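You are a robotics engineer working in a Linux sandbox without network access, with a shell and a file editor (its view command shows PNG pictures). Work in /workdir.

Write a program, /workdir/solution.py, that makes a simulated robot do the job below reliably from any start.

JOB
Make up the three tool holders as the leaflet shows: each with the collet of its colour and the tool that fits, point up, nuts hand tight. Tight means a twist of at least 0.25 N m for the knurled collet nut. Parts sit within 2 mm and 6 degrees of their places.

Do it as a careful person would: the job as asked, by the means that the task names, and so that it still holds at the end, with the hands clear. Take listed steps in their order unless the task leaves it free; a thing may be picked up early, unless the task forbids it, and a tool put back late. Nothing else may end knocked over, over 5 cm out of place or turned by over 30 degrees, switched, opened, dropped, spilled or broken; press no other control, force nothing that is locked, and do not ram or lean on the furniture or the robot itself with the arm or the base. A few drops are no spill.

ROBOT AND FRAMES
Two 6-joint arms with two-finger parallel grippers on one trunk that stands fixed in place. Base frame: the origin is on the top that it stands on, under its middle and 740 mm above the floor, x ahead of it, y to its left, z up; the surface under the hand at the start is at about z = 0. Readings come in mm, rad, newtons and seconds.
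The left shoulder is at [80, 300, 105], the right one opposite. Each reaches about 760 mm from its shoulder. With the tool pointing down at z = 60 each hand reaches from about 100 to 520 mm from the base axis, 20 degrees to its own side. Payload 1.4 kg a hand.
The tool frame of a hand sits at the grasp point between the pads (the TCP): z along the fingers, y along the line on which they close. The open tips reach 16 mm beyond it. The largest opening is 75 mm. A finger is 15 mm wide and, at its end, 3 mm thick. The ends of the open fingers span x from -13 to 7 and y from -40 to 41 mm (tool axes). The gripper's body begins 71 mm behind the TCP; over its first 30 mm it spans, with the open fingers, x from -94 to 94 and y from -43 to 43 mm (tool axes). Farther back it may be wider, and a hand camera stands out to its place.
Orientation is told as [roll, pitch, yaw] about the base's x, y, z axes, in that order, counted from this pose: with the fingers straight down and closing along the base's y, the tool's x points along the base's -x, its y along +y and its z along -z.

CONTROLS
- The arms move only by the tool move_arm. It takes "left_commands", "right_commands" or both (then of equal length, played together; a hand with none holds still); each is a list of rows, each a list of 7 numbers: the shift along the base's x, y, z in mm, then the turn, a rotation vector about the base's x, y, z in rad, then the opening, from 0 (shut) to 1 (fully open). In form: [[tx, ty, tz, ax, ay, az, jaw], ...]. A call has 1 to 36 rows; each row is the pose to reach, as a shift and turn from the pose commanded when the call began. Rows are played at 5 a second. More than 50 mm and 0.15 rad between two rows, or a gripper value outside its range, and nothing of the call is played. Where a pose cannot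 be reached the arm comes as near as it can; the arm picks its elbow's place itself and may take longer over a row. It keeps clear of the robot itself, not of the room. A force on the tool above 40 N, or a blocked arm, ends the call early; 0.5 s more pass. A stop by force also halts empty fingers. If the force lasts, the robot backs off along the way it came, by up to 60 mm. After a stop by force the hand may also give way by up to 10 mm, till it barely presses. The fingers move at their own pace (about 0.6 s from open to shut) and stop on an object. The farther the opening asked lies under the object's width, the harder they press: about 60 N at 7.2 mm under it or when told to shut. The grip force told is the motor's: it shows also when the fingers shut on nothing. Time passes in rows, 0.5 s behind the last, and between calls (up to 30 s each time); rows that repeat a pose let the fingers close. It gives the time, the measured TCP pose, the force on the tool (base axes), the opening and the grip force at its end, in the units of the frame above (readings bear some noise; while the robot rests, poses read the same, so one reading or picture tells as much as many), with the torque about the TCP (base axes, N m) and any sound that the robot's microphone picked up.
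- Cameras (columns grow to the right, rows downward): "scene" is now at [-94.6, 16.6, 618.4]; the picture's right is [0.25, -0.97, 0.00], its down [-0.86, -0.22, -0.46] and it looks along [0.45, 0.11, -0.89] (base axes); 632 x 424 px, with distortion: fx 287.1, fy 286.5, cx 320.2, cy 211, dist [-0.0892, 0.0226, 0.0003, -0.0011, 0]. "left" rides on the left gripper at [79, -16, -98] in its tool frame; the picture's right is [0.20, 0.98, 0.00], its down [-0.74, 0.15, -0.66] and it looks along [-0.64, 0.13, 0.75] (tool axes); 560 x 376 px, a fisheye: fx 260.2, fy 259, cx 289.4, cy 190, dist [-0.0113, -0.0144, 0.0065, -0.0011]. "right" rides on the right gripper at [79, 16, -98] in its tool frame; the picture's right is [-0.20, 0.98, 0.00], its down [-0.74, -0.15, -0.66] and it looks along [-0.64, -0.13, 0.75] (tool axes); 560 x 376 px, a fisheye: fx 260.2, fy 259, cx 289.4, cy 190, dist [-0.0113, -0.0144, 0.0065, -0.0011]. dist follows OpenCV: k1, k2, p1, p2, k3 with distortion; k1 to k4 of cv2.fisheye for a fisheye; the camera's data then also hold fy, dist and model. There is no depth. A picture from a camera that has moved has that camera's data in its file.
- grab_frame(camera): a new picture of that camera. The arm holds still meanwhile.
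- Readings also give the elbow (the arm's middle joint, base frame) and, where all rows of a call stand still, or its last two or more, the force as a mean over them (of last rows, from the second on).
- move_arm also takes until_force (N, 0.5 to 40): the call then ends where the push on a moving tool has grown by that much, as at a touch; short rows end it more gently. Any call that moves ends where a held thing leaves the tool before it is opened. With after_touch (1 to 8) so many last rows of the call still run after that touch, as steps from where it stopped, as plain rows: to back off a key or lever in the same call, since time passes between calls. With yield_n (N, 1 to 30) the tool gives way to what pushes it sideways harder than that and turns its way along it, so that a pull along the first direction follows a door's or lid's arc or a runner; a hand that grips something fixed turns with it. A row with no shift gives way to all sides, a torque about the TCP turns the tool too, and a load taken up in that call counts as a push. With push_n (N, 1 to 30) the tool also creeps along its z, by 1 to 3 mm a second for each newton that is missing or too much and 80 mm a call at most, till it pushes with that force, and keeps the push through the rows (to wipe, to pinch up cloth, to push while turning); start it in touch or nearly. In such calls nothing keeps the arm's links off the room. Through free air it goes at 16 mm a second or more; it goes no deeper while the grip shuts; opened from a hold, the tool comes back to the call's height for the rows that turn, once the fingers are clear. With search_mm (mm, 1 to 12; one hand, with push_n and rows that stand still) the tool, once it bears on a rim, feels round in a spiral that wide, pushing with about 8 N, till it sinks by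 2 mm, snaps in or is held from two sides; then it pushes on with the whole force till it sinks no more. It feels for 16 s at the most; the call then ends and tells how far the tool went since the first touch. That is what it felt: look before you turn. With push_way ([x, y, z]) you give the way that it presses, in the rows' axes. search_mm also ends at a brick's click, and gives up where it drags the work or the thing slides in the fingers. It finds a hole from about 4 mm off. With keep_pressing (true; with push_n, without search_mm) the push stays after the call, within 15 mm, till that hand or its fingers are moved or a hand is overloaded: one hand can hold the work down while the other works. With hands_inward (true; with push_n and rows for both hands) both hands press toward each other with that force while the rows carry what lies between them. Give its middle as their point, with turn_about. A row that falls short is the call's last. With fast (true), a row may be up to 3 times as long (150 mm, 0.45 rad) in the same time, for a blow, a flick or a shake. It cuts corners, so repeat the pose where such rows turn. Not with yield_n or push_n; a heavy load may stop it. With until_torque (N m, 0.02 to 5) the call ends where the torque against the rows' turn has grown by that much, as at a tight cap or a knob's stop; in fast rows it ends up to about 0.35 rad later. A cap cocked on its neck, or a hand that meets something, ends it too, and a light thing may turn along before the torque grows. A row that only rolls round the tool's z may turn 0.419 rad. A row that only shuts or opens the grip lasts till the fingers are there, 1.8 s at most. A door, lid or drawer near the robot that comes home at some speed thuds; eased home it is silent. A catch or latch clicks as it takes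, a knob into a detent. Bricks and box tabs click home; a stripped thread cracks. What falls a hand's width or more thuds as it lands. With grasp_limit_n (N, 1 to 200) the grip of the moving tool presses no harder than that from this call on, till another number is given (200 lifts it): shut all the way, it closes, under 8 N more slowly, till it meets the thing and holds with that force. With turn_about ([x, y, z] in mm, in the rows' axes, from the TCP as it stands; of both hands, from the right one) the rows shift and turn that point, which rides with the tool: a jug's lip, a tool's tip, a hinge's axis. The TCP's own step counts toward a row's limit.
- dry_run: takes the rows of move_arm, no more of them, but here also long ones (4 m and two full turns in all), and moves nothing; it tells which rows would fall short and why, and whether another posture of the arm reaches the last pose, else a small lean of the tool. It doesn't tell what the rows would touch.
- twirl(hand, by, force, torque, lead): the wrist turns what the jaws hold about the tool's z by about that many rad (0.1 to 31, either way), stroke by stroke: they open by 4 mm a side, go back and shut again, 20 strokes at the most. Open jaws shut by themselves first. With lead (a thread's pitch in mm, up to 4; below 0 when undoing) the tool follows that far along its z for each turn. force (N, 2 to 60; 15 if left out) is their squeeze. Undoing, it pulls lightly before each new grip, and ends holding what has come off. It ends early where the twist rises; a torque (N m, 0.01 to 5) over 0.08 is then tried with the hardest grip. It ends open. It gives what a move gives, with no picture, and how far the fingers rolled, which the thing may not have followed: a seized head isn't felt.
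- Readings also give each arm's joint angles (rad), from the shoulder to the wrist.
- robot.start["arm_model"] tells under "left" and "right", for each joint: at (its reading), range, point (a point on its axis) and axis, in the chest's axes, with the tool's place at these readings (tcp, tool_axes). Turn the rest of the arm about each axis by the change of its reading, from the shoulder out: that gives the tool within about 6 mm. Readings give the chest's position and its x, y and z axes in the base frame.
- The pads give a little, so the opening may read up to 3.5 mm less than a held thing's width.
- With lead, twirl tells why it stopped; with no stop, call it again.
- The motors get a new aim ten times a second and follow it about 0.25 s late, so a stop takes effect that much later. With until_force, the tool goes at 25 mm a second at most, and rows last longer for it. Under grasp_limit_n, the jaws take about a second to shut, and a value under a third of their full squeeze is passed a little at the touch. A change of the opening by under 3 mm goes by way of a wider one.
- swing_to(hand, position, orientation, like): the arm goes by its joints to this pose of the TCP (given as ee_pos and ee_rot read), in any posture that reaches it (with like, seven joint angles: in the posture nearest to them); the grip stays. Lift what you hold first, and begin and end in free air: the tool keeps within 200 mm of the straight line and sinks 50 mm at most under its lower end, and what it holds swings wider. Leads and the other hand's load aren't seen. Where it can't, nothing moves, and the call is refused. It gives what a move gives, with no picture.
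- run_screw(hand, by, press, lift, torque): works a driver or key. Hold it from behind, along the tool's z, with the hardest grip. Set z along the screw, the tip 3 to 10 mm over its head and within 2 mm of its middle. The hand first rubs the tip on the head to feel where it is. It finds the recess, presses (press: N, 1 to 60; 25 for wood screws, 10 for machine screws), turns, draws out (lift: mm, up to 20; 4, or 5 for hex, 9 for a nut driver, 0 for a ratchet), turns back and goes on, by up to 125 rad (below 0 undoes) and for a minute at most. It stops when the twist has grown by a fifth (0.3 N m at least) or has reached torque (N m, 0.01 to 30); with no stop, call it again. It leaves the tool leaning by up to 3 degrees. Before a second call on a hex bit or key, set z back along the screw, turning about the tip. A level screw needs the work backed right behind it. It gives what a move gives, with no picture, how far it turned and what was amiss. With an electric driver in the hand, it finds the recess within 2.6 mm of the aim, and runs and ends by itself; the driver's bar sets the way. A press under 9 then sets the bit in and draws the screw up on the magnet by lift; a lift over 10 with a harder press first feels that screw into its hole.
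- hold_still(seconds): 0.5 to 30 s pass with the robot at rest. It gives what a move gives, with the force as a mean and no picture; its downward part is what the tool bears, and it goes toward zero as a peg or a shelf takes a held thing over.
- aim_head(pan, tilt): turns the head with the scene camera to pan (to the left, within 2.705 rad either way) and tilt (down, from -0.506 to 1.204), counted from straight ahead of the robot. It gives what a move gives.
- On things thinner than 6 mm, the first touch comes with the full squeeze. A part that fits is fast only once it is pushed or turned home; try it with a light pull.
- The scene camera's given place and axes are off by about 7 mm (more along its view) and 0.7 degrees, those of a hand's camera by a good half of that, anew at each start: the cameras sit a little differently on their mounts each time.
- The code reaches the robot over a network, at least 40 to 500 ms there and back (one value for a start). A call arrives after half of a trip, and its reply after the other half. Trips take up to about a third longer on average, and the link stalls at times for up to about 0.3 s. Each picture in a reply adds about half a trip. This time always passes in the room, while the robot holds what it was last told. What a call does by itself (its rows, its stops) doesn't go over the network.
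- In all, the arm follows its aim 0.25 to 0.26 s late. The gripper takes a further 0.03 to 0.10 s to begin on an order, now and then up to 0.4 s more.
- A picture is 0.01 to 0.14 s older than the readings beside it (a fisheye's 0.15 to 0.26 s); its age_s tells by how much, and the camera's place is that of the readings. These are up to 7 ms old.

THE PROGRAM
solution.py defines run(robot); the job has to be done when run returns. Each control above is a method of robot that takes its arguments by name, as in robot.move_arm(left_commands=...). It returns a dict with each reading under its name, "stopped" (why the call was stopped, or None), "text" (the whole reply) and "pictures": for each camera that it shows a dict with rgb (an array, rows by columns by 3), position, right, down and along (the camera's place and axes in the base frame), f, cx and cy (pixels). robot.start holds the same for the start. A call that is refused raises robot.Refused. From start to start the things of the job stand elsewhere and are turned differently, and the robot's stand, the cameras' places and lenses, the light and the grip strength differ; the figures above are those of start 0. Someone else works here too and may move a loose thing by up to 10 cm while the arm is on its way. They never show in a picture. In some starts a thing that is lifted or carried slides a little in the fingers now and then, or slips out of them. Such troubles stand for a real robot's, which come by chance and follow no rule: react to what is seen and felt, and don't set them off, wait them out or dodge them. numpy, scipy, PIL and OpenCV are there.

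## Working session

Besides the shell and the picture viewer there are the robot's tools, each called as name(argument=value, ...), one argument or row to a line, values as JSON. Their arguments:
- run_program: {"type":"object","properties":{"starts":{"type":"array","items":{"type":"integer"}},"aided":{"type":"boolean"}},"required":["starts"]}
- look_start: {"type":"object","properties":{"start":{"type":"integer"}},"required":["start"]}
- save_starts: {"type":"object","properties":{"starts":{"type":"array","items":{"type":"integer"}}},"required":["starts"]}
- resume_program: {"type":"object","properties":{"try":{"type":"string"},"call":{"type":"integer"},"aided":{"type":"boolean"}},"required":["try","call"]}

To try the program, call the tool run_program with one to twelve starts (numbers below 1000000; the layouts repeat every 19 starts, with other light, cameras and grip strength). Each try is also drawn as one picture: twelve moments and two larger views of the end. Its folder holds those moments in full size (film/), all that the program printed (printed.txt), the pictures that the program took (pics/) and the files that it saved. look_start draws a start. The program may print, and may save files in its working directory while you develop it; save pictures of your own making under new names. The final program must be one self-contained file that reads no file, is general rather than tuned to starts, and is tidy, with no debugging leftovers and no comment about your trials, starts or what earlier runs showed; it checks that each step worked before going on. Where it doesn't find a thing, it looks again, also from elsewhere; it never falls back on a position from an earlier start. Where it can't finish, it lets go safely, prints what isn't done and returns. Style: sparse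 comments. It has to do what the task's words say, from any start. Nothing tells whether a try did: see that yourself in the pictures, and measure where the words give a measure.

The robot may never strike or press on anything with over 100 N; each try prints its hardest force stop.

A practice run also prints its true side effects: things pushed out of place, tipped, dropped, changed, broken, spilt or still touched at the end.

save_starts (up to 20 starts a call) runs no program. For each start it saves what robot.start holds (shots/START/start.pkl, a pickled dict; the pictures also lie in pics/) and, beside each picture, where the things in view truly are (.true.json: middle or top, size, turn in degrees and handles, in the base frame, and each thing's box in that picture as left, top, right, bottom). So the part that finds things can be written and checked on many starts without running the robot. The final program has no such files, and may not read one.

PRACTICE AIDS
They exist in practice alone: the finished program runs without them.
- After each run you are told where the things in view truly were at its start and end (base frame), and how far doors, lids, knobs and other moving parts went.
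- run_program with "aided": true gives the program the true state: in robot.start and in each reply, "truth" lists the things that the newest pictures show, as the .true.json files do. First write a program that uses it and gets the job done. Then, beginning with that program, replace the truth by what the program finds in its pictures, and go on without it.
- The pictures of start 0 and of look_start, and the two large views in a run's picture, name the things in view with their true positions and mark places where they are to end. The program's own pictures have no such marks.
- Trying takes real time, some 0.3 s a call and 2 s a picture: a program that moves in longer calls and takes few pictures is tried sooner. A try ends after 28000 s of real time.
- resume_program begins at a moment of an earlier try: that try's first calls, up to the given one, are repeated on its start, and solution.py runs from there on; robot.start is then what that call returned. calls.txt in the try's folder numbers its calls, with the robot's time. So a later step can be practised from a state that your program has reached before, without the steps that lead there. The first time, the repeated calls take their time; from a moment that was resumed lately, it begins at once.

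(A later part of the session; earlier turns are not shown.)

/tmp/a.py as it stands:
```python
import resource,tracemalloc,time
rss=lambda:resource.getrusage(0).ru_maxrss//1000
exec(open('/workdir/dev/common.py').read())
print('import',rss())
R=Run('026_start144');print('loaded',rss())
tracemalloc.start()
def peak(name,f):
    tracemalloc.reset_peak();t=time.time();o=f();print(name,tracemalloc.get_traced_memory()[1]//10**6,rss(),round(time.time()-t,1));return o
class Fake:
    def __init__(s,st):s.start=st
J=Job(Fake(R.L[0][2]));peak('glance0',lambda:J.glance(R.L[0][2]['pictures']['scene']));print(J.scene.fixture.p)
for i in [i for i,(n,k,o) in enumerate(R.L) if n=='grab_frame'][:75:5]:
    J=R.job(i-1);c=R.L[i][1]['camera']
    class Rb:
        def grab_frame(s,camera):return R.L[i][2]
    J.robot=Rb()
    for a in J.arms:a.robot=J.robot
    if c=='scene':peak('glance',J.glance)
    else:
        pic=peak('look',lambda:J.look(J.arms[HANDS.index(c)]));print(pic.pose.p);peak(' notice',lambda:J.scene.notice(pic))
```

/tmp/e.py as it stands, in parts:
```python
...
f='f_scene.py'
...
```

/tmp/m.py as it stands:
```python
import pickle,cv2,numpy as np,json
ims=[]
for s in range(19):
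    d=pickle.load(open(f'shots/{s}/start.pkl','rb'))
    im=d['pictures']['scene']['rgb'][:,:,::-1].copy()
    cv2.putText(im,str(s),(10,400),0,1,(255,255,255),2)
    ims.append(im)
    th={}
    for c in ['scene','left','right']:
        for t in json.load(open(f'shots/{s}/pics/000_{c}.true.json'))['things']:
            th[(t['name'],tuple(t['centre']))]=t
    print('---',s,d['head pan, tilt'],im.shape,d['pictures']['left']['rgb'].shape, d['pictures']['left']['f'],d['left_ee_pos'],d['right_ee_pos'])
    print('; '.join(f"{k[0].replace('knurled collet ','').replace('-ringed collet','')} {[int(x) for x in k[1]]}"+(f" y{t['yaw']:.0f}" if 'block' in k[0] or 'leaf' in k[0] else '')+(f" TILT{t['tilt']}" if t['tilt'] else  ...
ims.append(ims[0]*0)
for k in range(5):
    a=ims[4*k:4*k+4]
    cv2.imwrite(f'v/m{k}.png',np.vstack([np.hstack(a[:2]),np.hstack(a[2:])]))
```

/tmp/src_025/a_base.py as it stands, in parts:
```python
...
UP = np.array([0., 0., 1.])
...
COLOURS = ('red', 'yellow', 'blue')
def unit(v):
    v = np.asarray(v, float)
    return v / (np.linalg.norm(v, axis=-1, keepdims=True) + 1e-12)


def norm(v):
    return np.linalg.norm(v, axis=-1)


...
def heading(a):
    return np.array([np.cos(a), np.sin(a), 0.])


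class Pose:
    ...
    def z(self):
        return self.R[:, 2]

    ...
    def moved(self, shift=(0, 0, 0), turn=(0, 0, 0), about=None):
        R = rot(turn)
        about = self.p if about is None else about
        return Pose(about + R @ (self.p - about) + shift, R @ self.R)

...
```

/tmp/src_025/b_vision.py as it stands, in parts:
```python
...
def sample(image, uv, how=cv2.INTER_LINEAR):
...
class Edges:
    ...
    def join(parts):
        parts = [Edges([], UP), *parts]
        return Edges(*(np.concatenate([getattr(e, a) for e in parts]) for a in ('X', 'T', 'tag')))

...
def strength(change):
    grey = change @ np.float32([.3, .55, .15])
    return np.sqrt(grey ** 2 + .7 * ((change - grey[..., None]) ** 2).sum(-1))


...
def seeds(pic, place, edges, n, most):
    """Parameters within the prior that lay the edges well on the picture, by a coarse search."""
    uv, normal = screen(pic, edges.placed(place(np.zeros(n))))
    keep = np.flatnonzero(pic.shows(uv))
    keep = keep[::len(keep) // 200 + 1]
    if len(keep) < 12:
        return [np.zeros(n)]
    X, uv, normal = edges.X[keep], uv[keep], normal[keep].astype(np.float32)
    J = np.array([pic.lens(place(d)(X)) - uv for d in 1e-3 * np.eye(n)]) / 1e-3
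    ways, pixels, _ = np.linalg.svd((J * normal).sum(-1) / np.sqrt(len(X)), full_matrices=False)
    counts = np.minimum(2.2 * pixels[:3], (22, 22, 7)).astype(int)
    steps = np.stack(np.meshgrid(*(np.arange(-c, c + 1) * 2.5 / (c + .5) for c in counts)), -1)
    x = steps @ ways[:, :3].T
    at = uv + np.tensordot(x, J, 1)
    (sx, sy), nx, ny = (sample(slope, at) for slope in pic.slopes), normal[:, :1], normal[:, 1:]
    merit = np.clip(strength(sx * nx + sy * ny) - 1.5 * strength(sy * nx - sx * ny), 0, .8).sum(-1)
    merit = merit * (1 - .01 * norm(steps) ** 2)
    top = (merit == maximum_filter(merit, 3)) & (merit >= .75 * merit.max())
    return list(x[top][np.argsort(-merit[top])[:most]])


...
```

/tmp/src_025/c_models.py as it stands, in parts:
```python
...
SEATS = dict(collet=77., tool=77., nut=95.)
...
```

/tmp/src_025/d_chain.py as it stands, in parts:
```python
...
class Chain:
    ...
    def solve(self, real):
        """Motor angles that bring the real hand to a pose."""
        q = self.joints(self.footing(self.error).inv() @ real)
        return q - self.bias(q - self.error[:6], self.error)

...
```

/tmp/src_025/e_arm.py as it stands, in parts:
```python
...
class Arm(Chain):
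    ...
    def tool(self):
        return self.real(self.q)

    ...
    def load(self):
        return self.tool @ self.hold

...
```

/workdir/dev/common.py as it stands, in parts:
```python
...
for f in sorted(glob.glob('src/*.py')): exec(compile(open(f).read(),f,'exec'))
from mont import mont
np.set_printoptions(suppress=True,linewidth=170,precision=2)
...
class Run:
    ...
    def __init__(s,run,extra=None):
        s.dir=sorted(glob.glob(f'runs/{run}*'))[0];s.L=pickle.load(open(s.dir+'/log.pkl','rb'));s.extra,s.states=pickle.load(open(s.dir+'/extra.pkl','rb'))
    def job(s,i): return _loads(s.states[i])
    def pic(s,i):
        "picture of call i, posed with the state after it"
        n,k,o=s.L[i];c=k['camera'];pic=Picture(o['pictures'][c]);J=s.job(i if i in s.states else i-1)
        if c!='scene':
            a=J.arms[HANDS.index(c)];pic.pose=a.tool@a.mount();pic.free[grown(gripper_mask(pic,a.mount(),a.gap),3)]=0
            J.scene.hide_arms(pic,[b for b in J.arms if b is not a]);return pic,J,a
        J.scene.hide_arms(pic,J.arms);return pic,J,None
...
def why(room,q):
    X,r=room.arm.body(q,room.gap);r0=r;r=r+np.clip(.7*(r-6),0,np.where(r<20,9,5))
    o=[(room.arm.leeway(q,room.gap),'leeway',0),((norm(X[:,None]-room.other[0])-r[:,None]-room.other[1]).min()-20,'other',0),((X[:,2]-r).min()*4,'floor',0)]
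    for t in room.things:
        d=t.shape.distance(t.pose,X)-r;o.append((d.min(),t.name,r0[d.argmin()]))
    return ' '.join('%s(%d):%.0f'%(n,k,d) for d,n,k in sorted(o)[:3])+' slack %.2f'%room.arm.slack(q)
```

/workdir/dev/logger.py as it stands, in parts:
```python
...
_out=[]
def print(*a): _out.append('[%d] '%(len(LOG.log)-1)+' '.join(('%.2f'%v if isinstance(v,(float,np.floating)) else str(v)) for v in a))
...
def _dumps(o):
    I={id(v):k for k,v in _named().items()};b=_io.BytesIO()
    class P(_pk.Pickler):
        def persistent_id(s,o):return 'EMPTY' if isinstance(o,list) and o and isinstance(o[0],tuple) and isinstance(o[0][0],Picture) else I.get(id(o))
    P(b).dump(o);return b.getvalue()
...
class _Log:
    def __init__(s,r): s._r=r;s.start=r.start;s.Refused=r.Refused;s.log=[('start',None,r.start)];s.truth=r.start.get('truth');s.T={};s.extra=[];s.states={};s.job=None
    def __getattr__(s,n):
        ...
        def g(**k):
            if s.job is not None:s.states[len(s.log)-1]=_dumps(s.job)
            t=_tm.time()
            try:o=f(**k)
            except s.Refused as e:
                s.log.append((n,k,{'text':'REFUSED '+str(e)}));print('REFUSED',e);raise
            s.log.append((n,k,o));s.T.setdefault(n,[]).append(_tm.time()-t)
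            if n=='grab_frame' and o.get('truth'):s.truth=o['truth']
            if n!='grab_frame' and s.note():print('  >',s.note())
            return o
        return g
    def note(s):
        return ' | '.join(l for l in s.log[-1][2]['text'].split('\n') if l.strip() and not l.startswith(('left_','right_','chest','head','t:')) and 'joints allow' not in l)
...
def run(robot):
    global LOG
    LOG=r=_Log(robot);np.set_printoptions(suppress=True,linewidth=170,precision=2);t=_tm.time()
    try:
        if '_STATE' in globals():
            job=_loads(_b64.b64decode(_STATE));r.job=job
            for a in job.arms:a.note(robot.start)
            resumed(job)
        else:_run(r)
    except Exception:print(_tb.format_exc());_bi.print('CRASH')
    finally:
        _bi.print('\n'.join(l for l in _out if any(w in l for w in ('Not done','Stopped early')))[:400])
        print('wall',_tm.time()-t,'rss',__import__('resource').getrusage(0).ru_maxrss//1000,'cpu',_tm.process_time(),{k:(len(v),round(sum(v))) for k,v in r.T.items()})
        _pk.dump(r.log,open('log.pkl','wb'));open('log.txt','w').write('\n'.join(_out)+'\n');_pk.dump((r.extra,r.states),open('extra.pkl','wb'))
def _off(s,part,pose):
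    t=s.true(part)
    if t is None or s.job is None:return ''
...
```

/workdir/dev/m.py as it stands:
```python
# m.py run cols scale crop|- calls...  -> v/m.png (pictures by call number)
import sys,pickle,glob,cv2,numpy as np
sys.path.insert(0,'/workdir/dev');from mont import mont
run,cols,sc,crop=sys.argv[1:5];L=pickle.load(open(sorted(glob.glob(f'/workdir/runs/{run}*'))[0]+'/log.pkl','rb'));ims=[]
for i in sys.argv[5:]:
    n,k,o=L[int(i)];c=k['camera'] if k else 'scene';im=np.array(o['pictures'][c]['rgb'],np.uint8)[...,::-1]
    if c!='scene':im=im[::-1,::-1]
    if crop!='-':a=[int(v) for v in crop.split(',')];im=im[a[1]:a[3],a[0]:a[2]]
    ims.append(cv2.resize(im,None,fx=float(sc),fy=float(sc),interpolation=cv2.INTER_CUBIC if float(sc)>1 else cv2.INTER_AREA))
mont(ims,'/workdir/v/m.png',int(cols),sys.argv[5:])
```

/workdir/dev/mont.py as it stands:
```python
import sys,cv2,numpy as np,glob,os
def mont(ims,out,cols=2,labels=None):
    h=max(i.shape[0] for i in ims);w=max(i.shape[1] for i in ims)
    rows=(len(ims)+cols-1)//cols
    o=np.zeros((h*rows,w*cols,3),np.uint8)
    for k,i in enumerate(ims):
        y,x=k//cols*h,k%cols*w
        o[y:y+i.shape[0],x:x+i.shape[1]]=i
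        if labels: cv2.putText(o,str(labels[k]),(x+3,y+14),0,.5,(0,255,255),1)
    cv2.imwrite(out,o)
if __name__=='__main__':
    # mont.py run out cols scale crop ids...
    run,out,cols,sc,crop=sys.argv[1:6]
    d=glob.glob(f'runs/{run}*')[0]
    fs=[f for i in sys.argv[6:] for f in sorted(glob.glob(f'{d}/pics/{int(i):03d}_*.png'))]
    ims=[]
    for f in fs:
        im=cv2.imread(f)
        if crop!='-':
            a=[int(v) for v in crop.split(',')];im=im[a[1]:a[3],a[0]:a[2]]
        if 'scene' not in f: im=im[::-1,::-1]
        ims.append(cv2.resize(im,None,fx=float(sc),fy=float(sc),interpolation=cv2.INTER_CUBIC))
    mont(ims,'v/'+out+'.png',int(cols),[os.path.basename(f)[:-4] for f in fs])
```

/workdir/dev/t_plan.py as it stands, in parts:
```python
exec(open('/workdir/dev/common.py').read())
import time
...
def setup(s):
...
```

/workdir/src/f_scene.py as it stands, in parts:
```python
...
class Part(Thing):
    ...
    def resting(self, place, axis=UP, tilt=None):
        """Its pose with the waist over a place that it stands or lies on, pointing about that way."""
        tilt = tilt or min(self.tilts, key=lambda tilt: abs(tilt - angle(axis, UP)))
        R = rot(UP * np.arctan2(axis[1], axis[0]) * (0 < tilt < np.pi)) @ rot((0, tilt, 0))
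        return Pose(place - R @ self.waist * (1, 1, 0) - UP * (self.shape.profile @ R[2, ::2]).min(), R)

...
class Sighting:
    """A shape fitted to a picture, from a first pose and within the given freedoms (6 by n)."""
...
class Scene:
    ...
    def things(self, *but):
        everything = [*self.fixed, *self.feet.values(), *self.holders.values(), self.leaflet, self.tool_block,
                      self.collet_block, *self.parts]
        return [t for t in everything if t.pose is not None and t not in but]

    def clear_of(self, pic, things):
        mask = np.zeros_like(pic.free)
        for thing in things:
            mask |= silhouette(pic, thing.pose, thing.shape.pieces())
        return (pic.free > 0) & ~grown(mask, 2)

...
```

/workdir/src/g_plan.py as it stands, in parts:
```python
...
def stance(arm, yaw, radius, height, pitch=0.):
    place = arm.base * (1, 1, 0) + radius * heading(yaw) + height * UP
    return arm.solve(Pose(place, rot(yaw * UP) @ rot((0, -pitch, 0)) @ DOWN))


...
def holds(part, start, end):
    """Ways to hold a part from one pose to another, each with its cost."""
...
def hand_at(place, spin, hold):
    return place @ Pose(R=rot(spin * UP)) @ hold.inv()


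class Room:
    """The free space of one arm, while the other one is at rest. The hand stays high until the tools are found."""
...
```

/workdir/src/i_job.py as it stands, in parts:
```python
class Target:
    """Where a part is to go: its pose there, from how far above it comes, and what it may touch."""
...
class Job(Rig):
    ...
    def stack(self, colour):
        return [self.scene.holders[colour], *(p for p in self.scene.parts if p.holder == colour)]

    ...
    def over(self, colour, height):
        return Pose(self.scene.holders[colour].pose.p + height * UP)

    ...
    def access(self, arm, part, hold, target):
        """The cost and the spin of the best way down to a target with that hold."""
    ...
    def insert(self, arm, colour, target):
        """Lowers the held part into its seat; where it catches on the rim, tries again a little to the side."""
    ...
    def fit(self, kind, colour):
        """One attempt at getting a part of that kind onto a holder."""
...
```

```bash
cd /workdir; python3 - <<'E'
import sys;sys.path.insert(0,'dev');from sub import *
cut('b_vision.py','    at = uv + np.tensordot(x, J, 1)','    top = (merit ==','''
    def merits(x):
        at = uv + np.tensordot(x, J, 1)
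        (sx, sy), nx, ny = (sample(slope, at) for slope in pic.slopes), normal[:, :1], normal[:, 1:]
        return np.clip(strength(sx * nx + sy * ny) - 1.5 * strength(sy * nx - sx * ny), 0, .8).sum(-1)

    merit = np.array([merits(layer) for layer in x]) * (1 - .01 * norm(steps) ** 2)
''')
E
python3 /tmp/a.py | xargs -d '\n' -n 6; sed -i 's/^tracemalloc.start()//' /tmp/a.py;  python3 /tmp/a.py | xargs -d '\n' -n 6 | tail -n 3
```

```text
import 96 loaded 344 glance0 87 441 5.4 [313.61 -97.41  -0.  ] look 25 441 0.9 [215.6   71.73 229.6 ]
 notice 71 441 1.6 look 32 441 0.3 [ 206.95 -348.04  147.35]  notice 69 441 2.2 look 32 441 0.3 [ 350.97 -248.56  149.2 ]
 notice 69 441 2.2 look 32 441 0.3 [ 300.5  -208.56  180.81]  notice 69 442 3.1 look 32 442 0.2 [ 331.73 -211.85  166.73]
 notice 69 442 1.6 look 32 442 0.2 [169.33 -95.36  60.59]  notice 69 442 5.6 look 33 442 0.3 [282.36   5.33 253.83]
 notice 69 442 2.0 look 33 442 0.2 [177.44 -14.47 106.9 ]  notice 70 442 2.2 glance 105 462 2.9 look 33 462 0.2
[233.17 -89.44 169.35]  notice 63 462 1.4 look 33 462 0.2 [  69.02 -390.08  121.56]  notice 63 462 2.4 look 33 462 0.2
[ 161.86 -333.53  202.61]  notice 63 462 3.9 look 33 462 0.1 [ 161.91 -297.85  142.08]  notice 62 462 3.2 look 33 462 0.2
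[230.21 -71.96 246.09]  notice 63 462 1.5 look 33 462 0.2 [ 151.68 -229.52  144.6 ]  notice 63 462 2.8
[233.17 -89.44 169.35]  notice 0 461 0.9 look 0 461 0.1 [  69.02 -390.08  121.56]  notice 0 461 1.5 look 0 461 0.1
[ 161.86 -333.53  202.61]  notice 0 461 2.3 look 0 461 0.0 [ 161.91 -297.85  142.08]  notice 0 461 2.2 look 0 461 0.1
[230.21 -71.96 246.09]  notice 0 461 0.9 look 0 461 0.1 [ 151.68 -229.52  144.6 ]  notice 0 461 2.1
```

```bash
cd /workdir; python3 - <<'E'
import sys;sys.path.insert(0,'dev');from sub import *
L='/workdir/dev/logger.py'
sub(L,"s.T={};s.extra=[];s.states={};s.job=None","s.T={};s.job=None;s.f=open('log.pkl','wb');s.g=open('extra.pkl','wb');_pk.dump(s.log[0],s.f);s.n=0")
sub(L,"            if s.job is not None:s.states[len(s.log)-1]=_dumps(s.job)\n","            if s.job is not None:_pk.dump((len(s.log)-1,_dumps(s.job)),s.g);s.g.flush()\n            s.flush()\n")
sub(L,"s.log.append((n,k,{'text':'REFUSED '+str(e)}));","s.log.append((n,k,{'text':'REFUSED '+str(e)}));_pk.dump(s.log[-1],s.f);")
sub(L,"s.log.append((n,k,o));","s.log[-1]=None;s.log.append((n,k,o));_pk.dump(s.log[-1],s.f);s.f.flush();")
sub(L,"    def note(s):","    def flush(s):\n        with open('log.txt','a') as f:f.write(''.join(l+'\\n' for l in _out[s.n:]))\n        s.n=len(_out)\n    def note(s):")
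sub(L,"_pk.dump(r.log,open('log.pkl','wb'));open('log.txt','w').write('\\n'.join(_out)+'\\n');_pk.dump((r.extra,r.states),open('extra.pkl','wb'))","r.flush()")
open('dev/mont.py','a').write('''
def stream(path):
    import pickle
    o=[]
    with open(path,'rb') as f:
        try:
            while 1:o.append(pickle.load(f))
        except (EOFError,pickle.UnpicklingError):pass
    if 'extra' in path:return o[0] if len(o)==1 else ([],dict(o))
    return o[0] if len(o)==1 else o
''')
C='/workdir/dev/common.py'
sub(C,"from mont import mont","from mont import mont,stream")
sub(C,"s.L=pickle.load(open(s.dir+'/log.pkl','rb'));s.extra,s.states=pickle.load(open(s.dir+'/extra.pkl','rb'))","s.L=stream(s.dir+'/log.pkl');s.extra,s.states=stream(s.dir+'/extra.pkl')")
sub('/workdir/dev/m.py',"import mont","import mont,stream")
sub('/workdir/dev/m.py',"pickle.load(open(sorted(glob.glob(f'/workdir/runs/{run}*'))[0]+'/log.pkl','rb'))","stream(sorted(glob.glob(f'/workdir/runs/{run}*'))[0]+'/log.pkl')")
E
for s in 138 140 144 149; do echo == $s; grep -E "DROP|TROUBLE|check tool" runs/026_start$s/log.txt | grep -v "slipped out" | sed 's/ for the / /;s/ holder / /;s/TROUBLE/T/;s/check tool \([a-z]*\).*true/\1/' | cut -c1-70 | tr '\n' ';'; echo; done
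```

```text
== 138
[38] DROP collet red 1 [ 422.4  -106.37   68.45];[126] DROP collet yellow 4 [140.48  89.32  97.79];[218] DROP tool red 6 [ 391.3  -300.02   84.26];[262] red [310, 0, 110] tilt 0;[280] DROP tool yellow 4 [ 314.4  -287.94  108.9 ];[322] yellow [309, -100, 114] tilt 0;[334] DROP tool blue 0 [ 302.28 -380.53   47.14];[380] blue [309, -200, 119] tilt 0;[396] DROP nut 4 [416.97 214.61 105.  ];[455] DROP nut 1 [185.35 -57.61  73.81];[501] DROP nut 4 [ 466.3  -316.42  113.03];
== 140
[35] DROP collet red 1 [ 358.89 -168.37   66.39];[53] T collet red it stands elsewhere;[171] DROP collet yellow 3 [ 333.66 -101.63   99.46];[248] DROP collet blue 0 [120.41  52.68  45.86];[351] red [260, -50, 110] tilt 0;[367] DROP tool yellow 6 [ 255.92 -357.27  108.48];[421] yellow [259, -151, 114] tilt 0;[438] DROP tool blue 4 [ 202.69 -412.13   68.15];[507] blue [260, -250, 119] tilt 0;[509] blue [260, -250, 119] tilt 0;[511] blue [260, -250, 119] tilt 0;[596] DROP nut 2 [ 173.1  -153.35   88.02];[614] T nut blue it stands elsewhere;
== 144
[33] DROP collet red 1 [ 406.96 -168.27   70.5 ];[37] T collet red it stands elsewhere;[176] DROP tool red 1 [ 207.68 -401.32   62.2 ];[224] red [310, 0, 110] tilt 0;[241] DROP tool yellow 3 [ 273.17 -287.    101.27];[284] yellow [310, -100, 114] tilt 0;[298] DROP tool blue 4 [ 243.36 -320.41   78.48];[346] blue [310, -200, 119] tilt 0;[429] DROP nut 0 [169.57 -97.76  42.48];
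== 149
[32] DROP collet red 0 [ 417.77 -167.61   42.82];[109] DROP collet yellow 1 [417.88 -48.91  57.3 ];[114] T collet yellow it stands elsewhere;[187] DROP collet blue 1 [518.82  39.64  56.98];[192] T collet blue it stands elsewhere;[257] DROP tool red 2 [ 173.51 -466.23   61.93];[302] red [310, -51, 110] tilt 0;[317] DROP tool yellow 2 [ 179.45 -364.49   75.76];[384] yellow [310, -150, 114] tilt 0;[417] blue [310, -250, 119] tilt 0;[434] DROP nut 6 [256.72 -11.99 141.63];[523] DROP nut 1 [ 387.41 -308.2    69.8 ];
```

View /workdir/runs/026_start146/film.png

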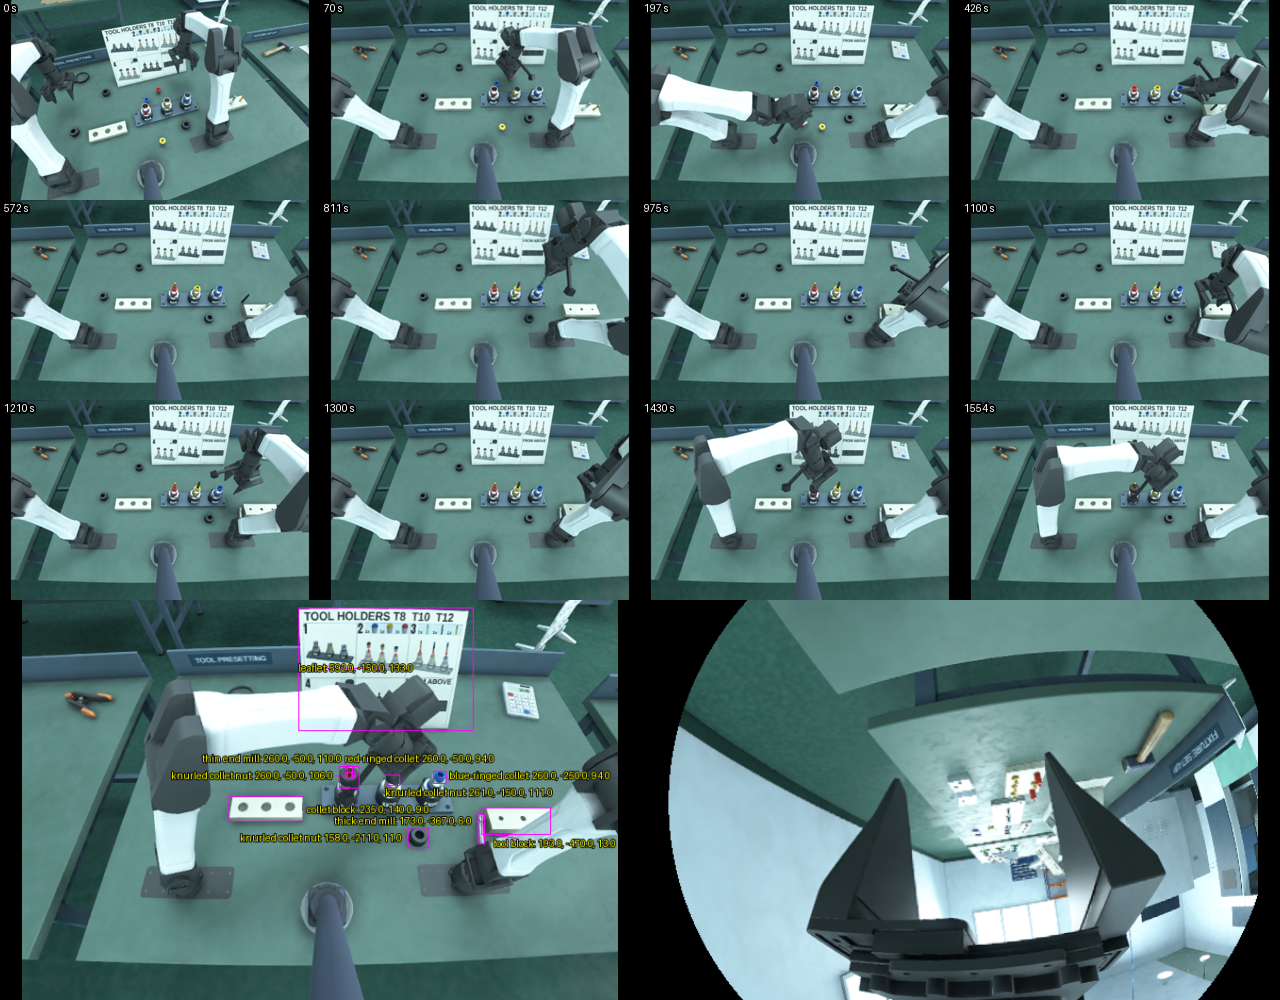

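```bash
cd /workdir; ls runs/026_start146/pics | grep png | grep right | tail -n 50 | xargs; cat > /tmp/a.py <<'E'
__name__='x';exec(open('/workdir/dev/t_plan.py').read())
fs=sorted(glob.glob('runs/026_start146/pics/*right.png'))[-26::3]
mont([cv2.imread(f)[::-1,::-1].copy() for f in fs],'v/m.png',3,[f[-14:] for f in fs])
J=setup(13);S=J.scene
for a in J.arms:a.rest=stance(a,1.5*a.side,370,230,.55);a.views=4
for k,c in product(('collet','tool'),COLOURS):p=(S.collets if k=='collet' else S.tools)[c];p.pose=J.over(c,SEATS[k]);p.holder=c;p.slot=None
p.holder=None
for h in (0,180):
    p.pose=p.resting(np.array([173.,-367,0]),heading(np.radians(h)));print(h,[J.access(J.arms[1],p,hold,Target(p.level))[0] for hold,c in holds(p,p.pose,p.pose)])
    for hold,c in holds(p,p.pose,p.pose)[:2]+holds(p,p.pose,p.pose)[-6:]:
        for sp in (0,np.pi):
            g=hand_at(p.pose,sp,hold)
            if g.z[2]<0:print(why(Room(S,J.arms[1],22,[p]),J.arms[1].solve(g)))
E
python3 /tmp/a.py
```

```text
324_right.png 329_right.png 332_right.png 334_right.png 343_right.png 345_right.png 348_right.png 350_right.png 353_right.png 357_right.png 363_right.png 365_right.png 367_right.png 373_right.png 384_right.png 387_right.png 392_right.png 397_right.png 399_right.png 402_right.png 416_right.png 426_right.png 436_right.png 445_right.png 450_right.png 453_right.png 461_right.png 463_right.png 465_right.png 470_right.png 472_right.png 474_right.png 477_right.png 481_right.png 484_right.png 487_right.png 490_right.png 493_right.png 496_right.png 499_right.png 502_right.png 505_right.png 508_right.png 511_right.png 514_right.png 517_right.png 520_right.png 523_right.png 526_right.png 529_right.png
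0 [inf, inf, inf, inf, inf, inf, inf, inf, inf, inf, np.float64(2.385101700441389), inf, inf, inf, inf, inf, inf, inf, inf, inf, inf, inf]
leeway(0):-16 floor(0):2 tool block(3):3 slack 0.58
leeway(0):-23 tool block(3):2 floor(0):2 slack -0.42
leeway(0):-2 floor(0):2 tool block(3):3 slack 0.65
leeway(0):-24 tool block(3):2 floor(0):2 slack 0.54
leeway(0):-28 tool block(3):2 floor(0):2 slack 0.50
leeway(0):-8 floor(0):2 tool block(3):3 slack -0.52
leeway(0):-33 tool block(3):2 floor(0):2 slack -0.33
leeway(0):-39 tool block(3):2 floor(0):2 slack -0.21
180 [inf, inf, inf, inf, inf, inf, inf, inf, inf, inf, inf, inf, inf, inf, inf, inf, inf, inf, inf, inf, inf, inf]
leeway(0):-40 floor(0):2 tool block(5):3 slack -0.15
leeway(0):-29 tool block(3):2 floor(0):2 slack 0.48
leeway(0):-41 floor(0):2 arm plate(3):14 slack 0.07
leeway(0):-36 tool block(3):2 floor(0):2 slack -0.28
leeway(0):-28 tool block(3):2 floor(0):2 slack -0.38
leeway(0):-25 floor(0):2 tool block(5):3 slack 0.43
leeway(0):-27 tool block(3):2 floor(0):2 slack 0.52
leeway(0):-20 tool block(3):2 floor(0):2 slack 0.56
```

View /workdir/v/m.png

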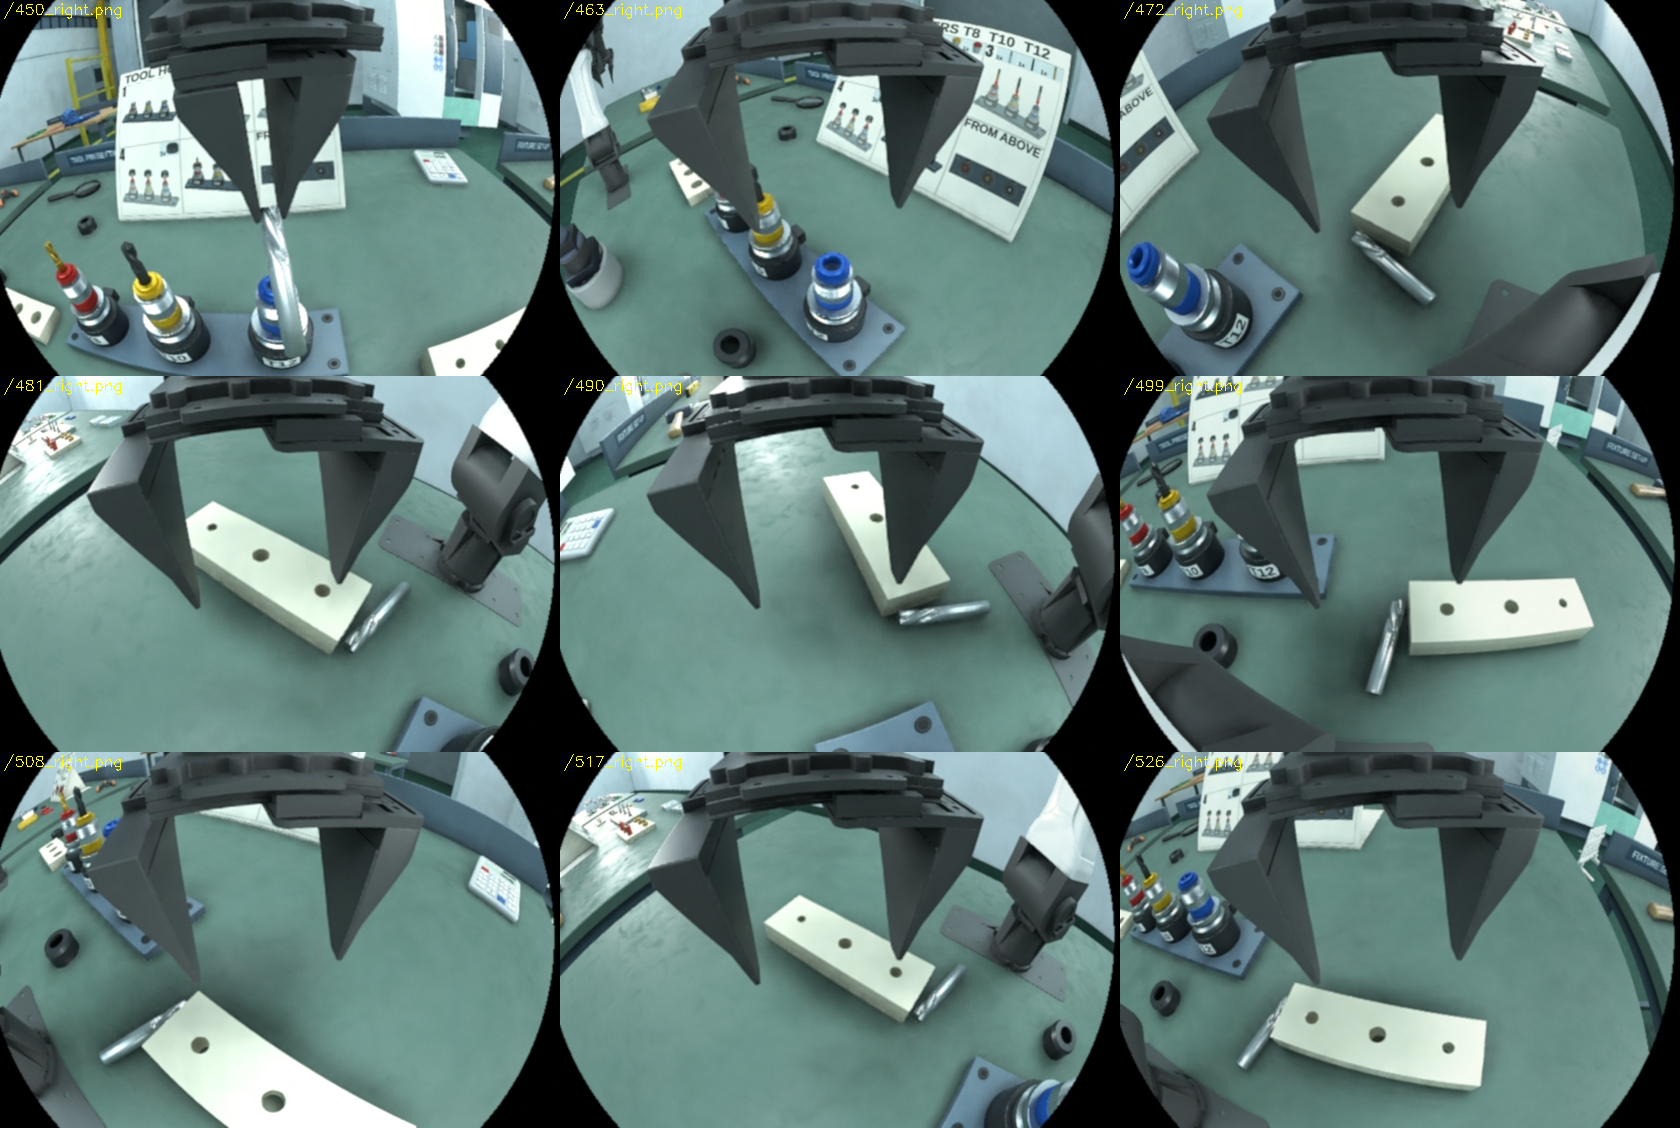

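```bash
cd /workdir; python3 - <<'E'
import cv2,sys;sys.path.insert(0,'dev');from mont import mont
n=[392,397,399,402,416,426,436,445,453]
mont([cv2.imread(f'runs/026_start146/pics/{i}_right.png')[::-1,::-1][100:,60:500].copy() for i in n],'v/m.png',3,list(map(str,n)))
E
sed -n '396,460p' runs/026_start146/calls.txt | awk '{printf "%s:%s%s ",$1,$2,substr($4,1,1)}'
```

```text
396:801.3m 397:802.4m 398:806.1m 399:807.2m 400:807.5g 401:809.4m 402:810.5m 403:813.2m 404:815.9m 405:817.6m 406:819.1m 407:820.2m 408:820.5g 409:822.2m 410:823.3m 411:824.4m 412:825.5m 413:825.9g 414:827.2m 415:828.4m 416:828.8g 417:830.8m 418:832.4m 419:834.1m 420:836.0m 421:837.1m 422:838.6m 423:840.6m 424:841.0g 425:844.5m 426:844.9g 427:849.6m 428:849.9g 429:850.5g 430:856.8m 431:857.2g 432:864.0m 433:864.4g 434:870.4m 435:870.7g 436:891.7m 437:892.0g 438:895.0g 439:924.6m 440:954.8g 441:956.7g 442:972.8m 443:973.1g 444:975.4g 445:995.5m 446:995.9g 447:998.5g 448:1014.6m 449:1014.9g 450:1017.9g 451:1037.3m 452:1037.7g 453:1040.1g 454:1056.9m 455:1057.3g 456:1059.5g 457:1075.9m 458:1076.3g 459:1078.1g 460:1097.0m 
```

View /workdir/v/m.png

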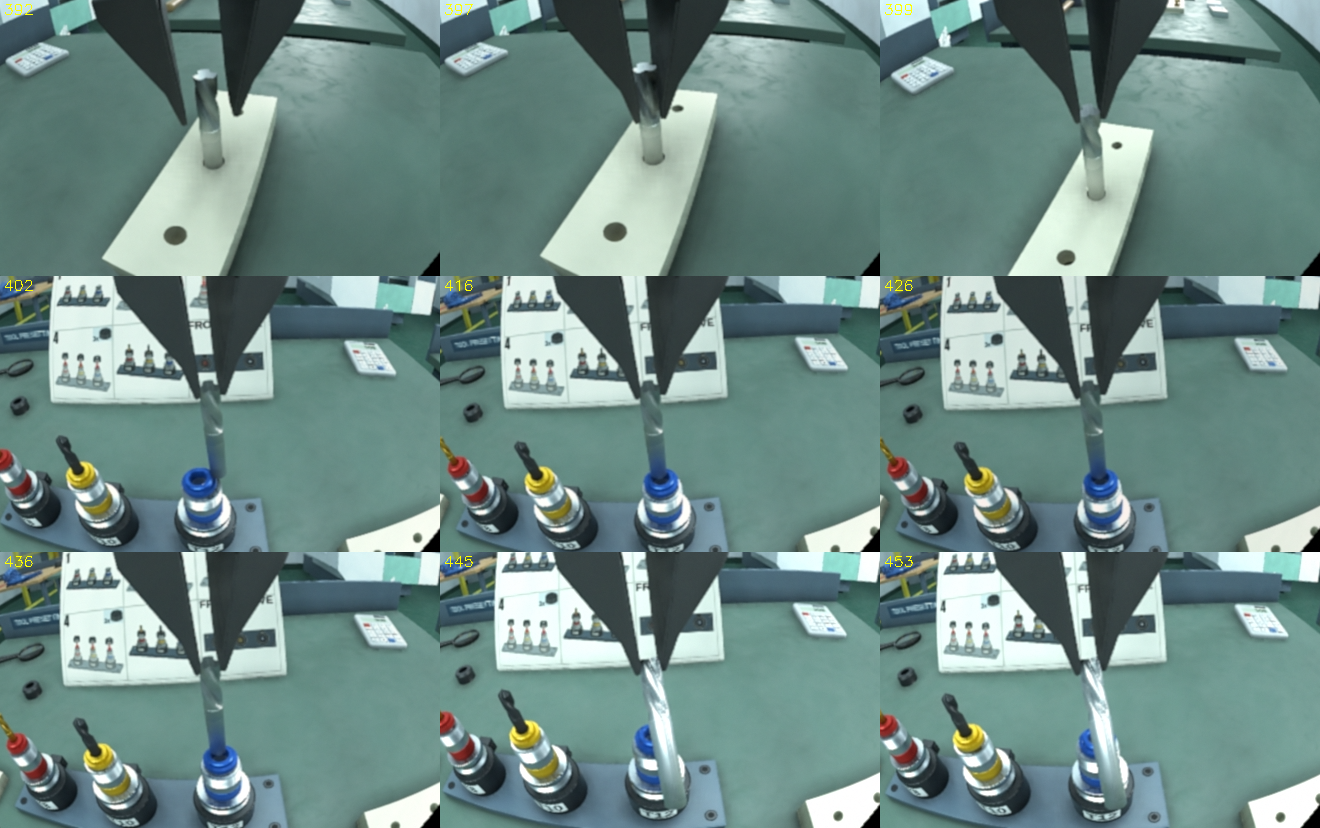

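```bash
cd /workdir; for f in runs/0{1[6-9],2[0-6]}_*/log.txt; do awk -v f=$(basename $(dirname $f)) '/PLAN/{p=$3" "$6; if($3=="nut")p="nut"} /SLID/{print f,p,$0}' $f; done | sed 's/_start/:/;s/SLID//;s/  */ /g' | cut -c1-120
```

```text
016:9 nut [294] regard 1.55 2.23 [ 0.35 0.09 -0.37] 0.35 err [-0.1 -0. 0.3] true [261, 2, 173] tilt 3
017:10 tool red [130] regard 1.05 1.52 [ 0.06 -0.03 -1.94] 0.25 err [ 1.7 0.8 -2.7] true [309, -1, 148] tilt 1
017:10 tool blue [195] regard 0.58 1.10 [-3.18 0.62 0.05] 0.35 err [ 1.5 -0.9 0.4] true [180, -379, 86] tilt 1
017:15 collet red [36] regard 1.48 1.89 [ 1.21 0.02 -0.02] 0.35 err [-1. 0.3 0.6] true [312, -2, 132] tilt 2
017:2 collet blue [105] regard 1.28 1.55 [ 0.57 -0.18 -1.52] 0.25 err [ 0.4 -0.4 -1.8] true [261, -250, 133] tilt 1
017:2 tool yellow [190] regard 1.01 1.58 [ 2.74 -0.3 0.09] 0.35 err [ 0.7 -0.1 0.4] true [259, -150, 151] tilt 0
017:20 tool yellow [161] regard 1.10 2.24 [-0.13 -0.05 -4.19] 0.25 err [-0. 1. 1.6] true [181, -234, 73] tilt 0
017:28 tool yellow [179] regard 0.24 0.49 [-0.17 -0.34 3.97] 0.25 err [0.3 0.5 3.5] true [259, -102, 169] tilt 1
017:28 tool yellow [191] regard 0.09 0.85 [-2.54 0.03 0.11] 0.35 err [ 0.9 -0.2 3.9] true [260, -100, 147] tilt 0
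017:28 tool yellow [194] regard 0.51 0.86 [ 2.5 -0.11 0.01] 0.35 err [0.4 0.8 3.4] true [260, -99, 148] tilt 3
017:28 nut [422] regard 0.40 1.18 [ -0.47 -0.12 -14.48] 0.25 err [ 1.6 0.6 -1.4] true [393, -210, 39] tilt 0
017:28 nut [422] regard 1.20 1.70 [-1.51 0.04 2.47] 0.25 err [ 0.3 -0.2 1.1] true [393, -210, 39] tilt 0
017:4 tool blue [258] regard 0.85 1.12 [ 0.1 1.04 -21.97] 0.25 err [ -0.7 0.2 -22.1] true [308, -201, 176] tilt 1
017:4 tool blue [264] regard 0.28 1.08 [-8.71 0.56 0.34] 0.35 err [ -5.1 -0.8 -21.2] true [310, -201, 177] tilt 0
017:4 tool blue [270] regard 0.43 0.87 [-17.44 0.16 1.54] 0.35 err [-11.2 -4. -21.6] true [313, -200, 178] tilt 6
018:20 collet yellow [67] regard 0.52 0.18 [-0.11 0. -2.13] 
018:34 collet red [34] regard 0.57 0.57 [-0.22 0.22 -2.27] 
019:28 tool yellow [152] regard 0.20 0.00 [ 0.06 0.23 -10.48] 
019:28 tool yellow [188] regard 0.00 0.00 [-0. -0. 11.] 
019:33 tool yellow [167] regard 0.82 0.90 [ 8.1 -0.65 0.77] 
019:33 tool yellow [182] regard 0.66 0.77 [ 5.45 -0.54 0.39] 
019:33 tool yellow [438] regard 0.95 0.90 [-13.68 0.94 1.42] 
020:5 collet blue [90] regard 0.68 [-0.16 -0.07 -2.36] 
020:8 collet blue [91] regard 0.68 [-0.12 0.29 -2.26] 
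020:8 collet blue [101] regard 0.63 [-0.03 -0.11 -2.05] 
022:10 collet blue [223] regard 0.45 [-2.83 -0.83 -0.71] err [-0.2 1.4 -1.3] true [302, -194, 125] tilt 2
022:15 collet blue [210] regard 0.62 [ 2.69 0.16 -1.04] err [-0.4 0.6 -0.5] true [305, -195, 127] tilt 7
022:3 collet red [56] regard 0.57 [ 2.96 -0.03 -0.27] err [-0.9 -3. 1.7] true [395, 126, 43] tilt 75
022:4 collet yellow [130] touch [ 1.11 -0.88 -5.85] 
022:4 collet yellow [136] regard 0.74 [-0.39 0.53 4.05] err [ 0.3 -1.3 -1.4] true [310, -99, 125] tilt 4
022:6 tool blue [331] regard 0.30 [-0.22 -1.83 0.11] err [-1.9 2. -0.7] true [123, -107, 47] tilt 90
022:6 nut [431] regard 0.58 [-1.72 -0.06 2.31] err [0.9 1. 3.1] true [366, -79, 50] tilt 1
024:110 collet red [36] regard 0.60 [ 0.13 -0. -3.86] 
024:110 tool yellow [197] touch [ 0.05 -0.12 -14.14] 
025:134 collet red [41] regard 0.60 [ 0.53 -0.1 -3.52] err [-0.8 -0.5 -0.1] true [312, 0, 116] tilt 1
025:135 collet red [39] regard 0.32 [ -0.14 -0.14 -20.12] err [ 4.6 6.7 -2.1] true [386, 26, 40] tilt 0
025:135 collet red [58] regard 0.42 [-15.86 0.89 4.81] err [ 3.5 2.9 -8.8] true [253, -57, 132] tilt 24
026:149 collet red [71] regard 0.54 [-0.04 1.26 -2.53] err [-0.4 -1.5 2.1] true [305, -49, 122] tilt 6
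026:149 collet red [79] regard 0.57 [ 0.05 0.2 -3.81] err [-1.2 -1.9 -0.9] true [310, -49, 116] tilt 8
026:149 collet blue [209] regard 0.70 [ 0.08 -0.12 1.99] err [ 0.3 -0.5 3. ] true [167, 134, 52] tilt 0
```

```bash
cd /workdir; cat > dev/t_swing.py <<'E'
exec(open('/workdir/dev/common.py').read())
import re
rows=[]
for d in sorted(glob.glob(f'runs/{sys.argv[1]}*/log.pkl')):
    r=d.split('/')[1];R=Run(r)
    for l in open(d[:-3]+'txt'):
        m=re.match(r'\[(\d+)\] regard ([\d.]+)',l)
        if not m:continue
        i=int(m[1])
        if i not in R.states:continue
        pic,J,arm=R.pic(i);part=arm.held
        if not part or part.kind!='tool':continue
        pose, pad, side, none = arm.load, arm.tool(6 * UP), arm.tool.R[:, 1], np.zeros(3)
        ray = unit(pose.p - pic.pose.p)
        across = np.c_[np.r_[.4 * side, none], np.r_[.4 * np.cross(ray, side), none], np.r_[none, .01 * ray]]
        fitted = lambda guess: Sighting(pic, part.shape, guess, across, J.scene.things(part), pad)
        pic.free &= J.scene.clear_of(pic, [t for colour in COLOURS for t in J.stack(colour)])
        s0=fitted(pose);rows.append(s0.score)
        if s0.score<.5:
            A=np.arange(-.9,.91,.1);S=[fitted(pose.moved(turn=a*side,about=pad)) for a in A];k=np.argmax([s.score for s in S])
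            if S[k].score>s0.score+.08 or s0.score<.33:print(r[1:3],r[9:],i,part.colour,'%.2f(%d) -> %.2f(%d) at %.1f'%(s0.score,s0.fit.count,S[k].score,S[k].fit.count,A[k]),l.split('tilt')[-1].strip() if 'tilt' in l else '')
print(np.percentile(rows,[0,1,5,25,50]),len(rows))
E
(python3 dev/t_swing.py 024 >/tmp/p1.txt &  python3 dev/t_swing.py '02[56]'; wait); cat /tmp/p1.txt
```

```text
25 130 151 red 0.19(7) -> 0.47(18) at 0.6 90
25 130 154 red 0.05(1) -> 0.30(8) at -0.9 1
25 130 160 red 0.03(1) -> 0.26(9) at -0.7 1
25 130 169 red 0.04(1) -> 0.29(7) at -0.9 0
25 130 173 red 0.05(1) -> 0.30(10) at -0.6 0
25 130 183 red 0.13(5) -> 0.37(10) at -0.9 0
25 130 188 red 0.13(5) -> 0.36(10) at -0.9 0
25 130 194 red 0.11(4) -> 0.40(11) at -0.9 1
25 130 199 red 0.14(5) -> 0.42(11) at -0.9 1
25 130 207 red 0.12(5) -> 0.35(9) at -0.9 1
25 130 215 red 0.11(4) -> 0.36(13) at -0.6 1
25 130 222 red 0.13(5) -> 0.35(13) at -0.6 1
25 130 224 red 0.13(5) -> 0.40(14) at -0.6 0
25 130 226 red 0.11(4) -> 0.40(14) at -0.6 0
25 130 233 red 0.14(5) -> 0.39(11) at -0.9 1
25 130 238 red 0.15(6) -> 0.37(10) at -0.9 1
25 130 243 red 0.14(5) -> 0.36(10) at -0.9 1
25 130 248 red 0.11(4) -> 0.40(14) at -0.6 1
25 130 253 red 0.13(5) -> 0.37(10) at -0.9 1
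25 130 259 red 0.13(5) -> 0.36(13) at -0.6 1
25 130 268 red 0.14(5) -> 0.37(13) at -0.6 0
25 130 272 red 0.13(5) -> 0.38(13) at -0.6 1
25 130 274 red 0.14(5) -> 0.39(14) at -0.6 1
25 130 279 red 0.12(4) -> 0.37(13) at -0.6 0
25 130 282 red 0.10(3) -> 0.37(13) at -0.6 0
25 130 288 red 0.10(4) -> 0.38(13) at -0.6 0
25 130 392 blue 0.36(34) -> 0.61(73) at 0.6 111
25 130 394 blue 0.35(33) -> 0.66(76) at 0.4 23
25 130 398 blue 0.42(40) -> 0.65(74) at 0.4 22
25 133 199 yellow 0.00(0) -> 0.41(14) at 0.2 1
25 133 211 yellow 0.00(0) -> 0.29(10) at 0.2 1
25 133 214 yellow 0.00(0) -> 0.34(11) at 0.2 1
25 133 223 yellow 0.00(0) -> 0.36(12) at 0.2 1
25 133 359 blue 0.22(13) -> 0.27(15) at 0.7 110
25 133 361 blue 0.08(4) -> 0.25(15) at 0.7 109
25 133 378 blue 0.00(0) -> 0.32(3) at 0.1 91
25 135 168 red 0.40(12) -> 0.52(18) at 0.2 90
26 140 492 blue 0.32(32) -> 0.47(41) at 0.2 2
26 140 497 blue 0.37(33) -> 0.49(41) at 0.2 2
26 140 499 blue 0.34(34) -> 0.47(38) at -0.4 2
[0.   0.   0.1  0.51 0.66] 205
24 101 205 blue 0.44(32) -> 0.54(42) at 0.1 
24 103 216 blue 0.50(39) -> 0.64(49) at 0.1 
24 108 210 blue 0.49(38) -> 0.69(52) at 0.1 
24 108 235 blue 0.49(30) -> 0.71(39) at 0.1 
24 110 250 blue 0.48(29) -> 0.69(38) at 0.1 
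24 117 202 blue 0.46(39) -> 0.66(59) at 0.1 
24 117 204 blue 0.46(38) -> 0.61(50) at 0.1 
24 117 210 blue 0.48(37) -> 0.68(50) at 0.1 
24 117 218 blue 0.42(27) -> 0.62(34) at 0.2 
24 117 225 blue 0.45(29) -> 0.63(36) at 0.2 
24 117 229 blue 0.46(30) -> 0.65(37) at 0.2 
24 118 202 blue 0.04(3) -> 0.12(5) at -0.6 
24 120 212 blue 0.43(35) -> 0.59(45) at 0.1 
24 120 220 blue 0.47(36) -> 0.60(44) at 0.1 
24 123 220 blue 0.30(22) -> 0.31(22) at 0.1 
24 123 228 blue 0.31(21) -> 0.35(23) at 0.1 
24 123 233 blue 0.30(21) -> 0.34(24) at 0.1 
[0.04 0.3  0.44 0.54 0.75] 144
```

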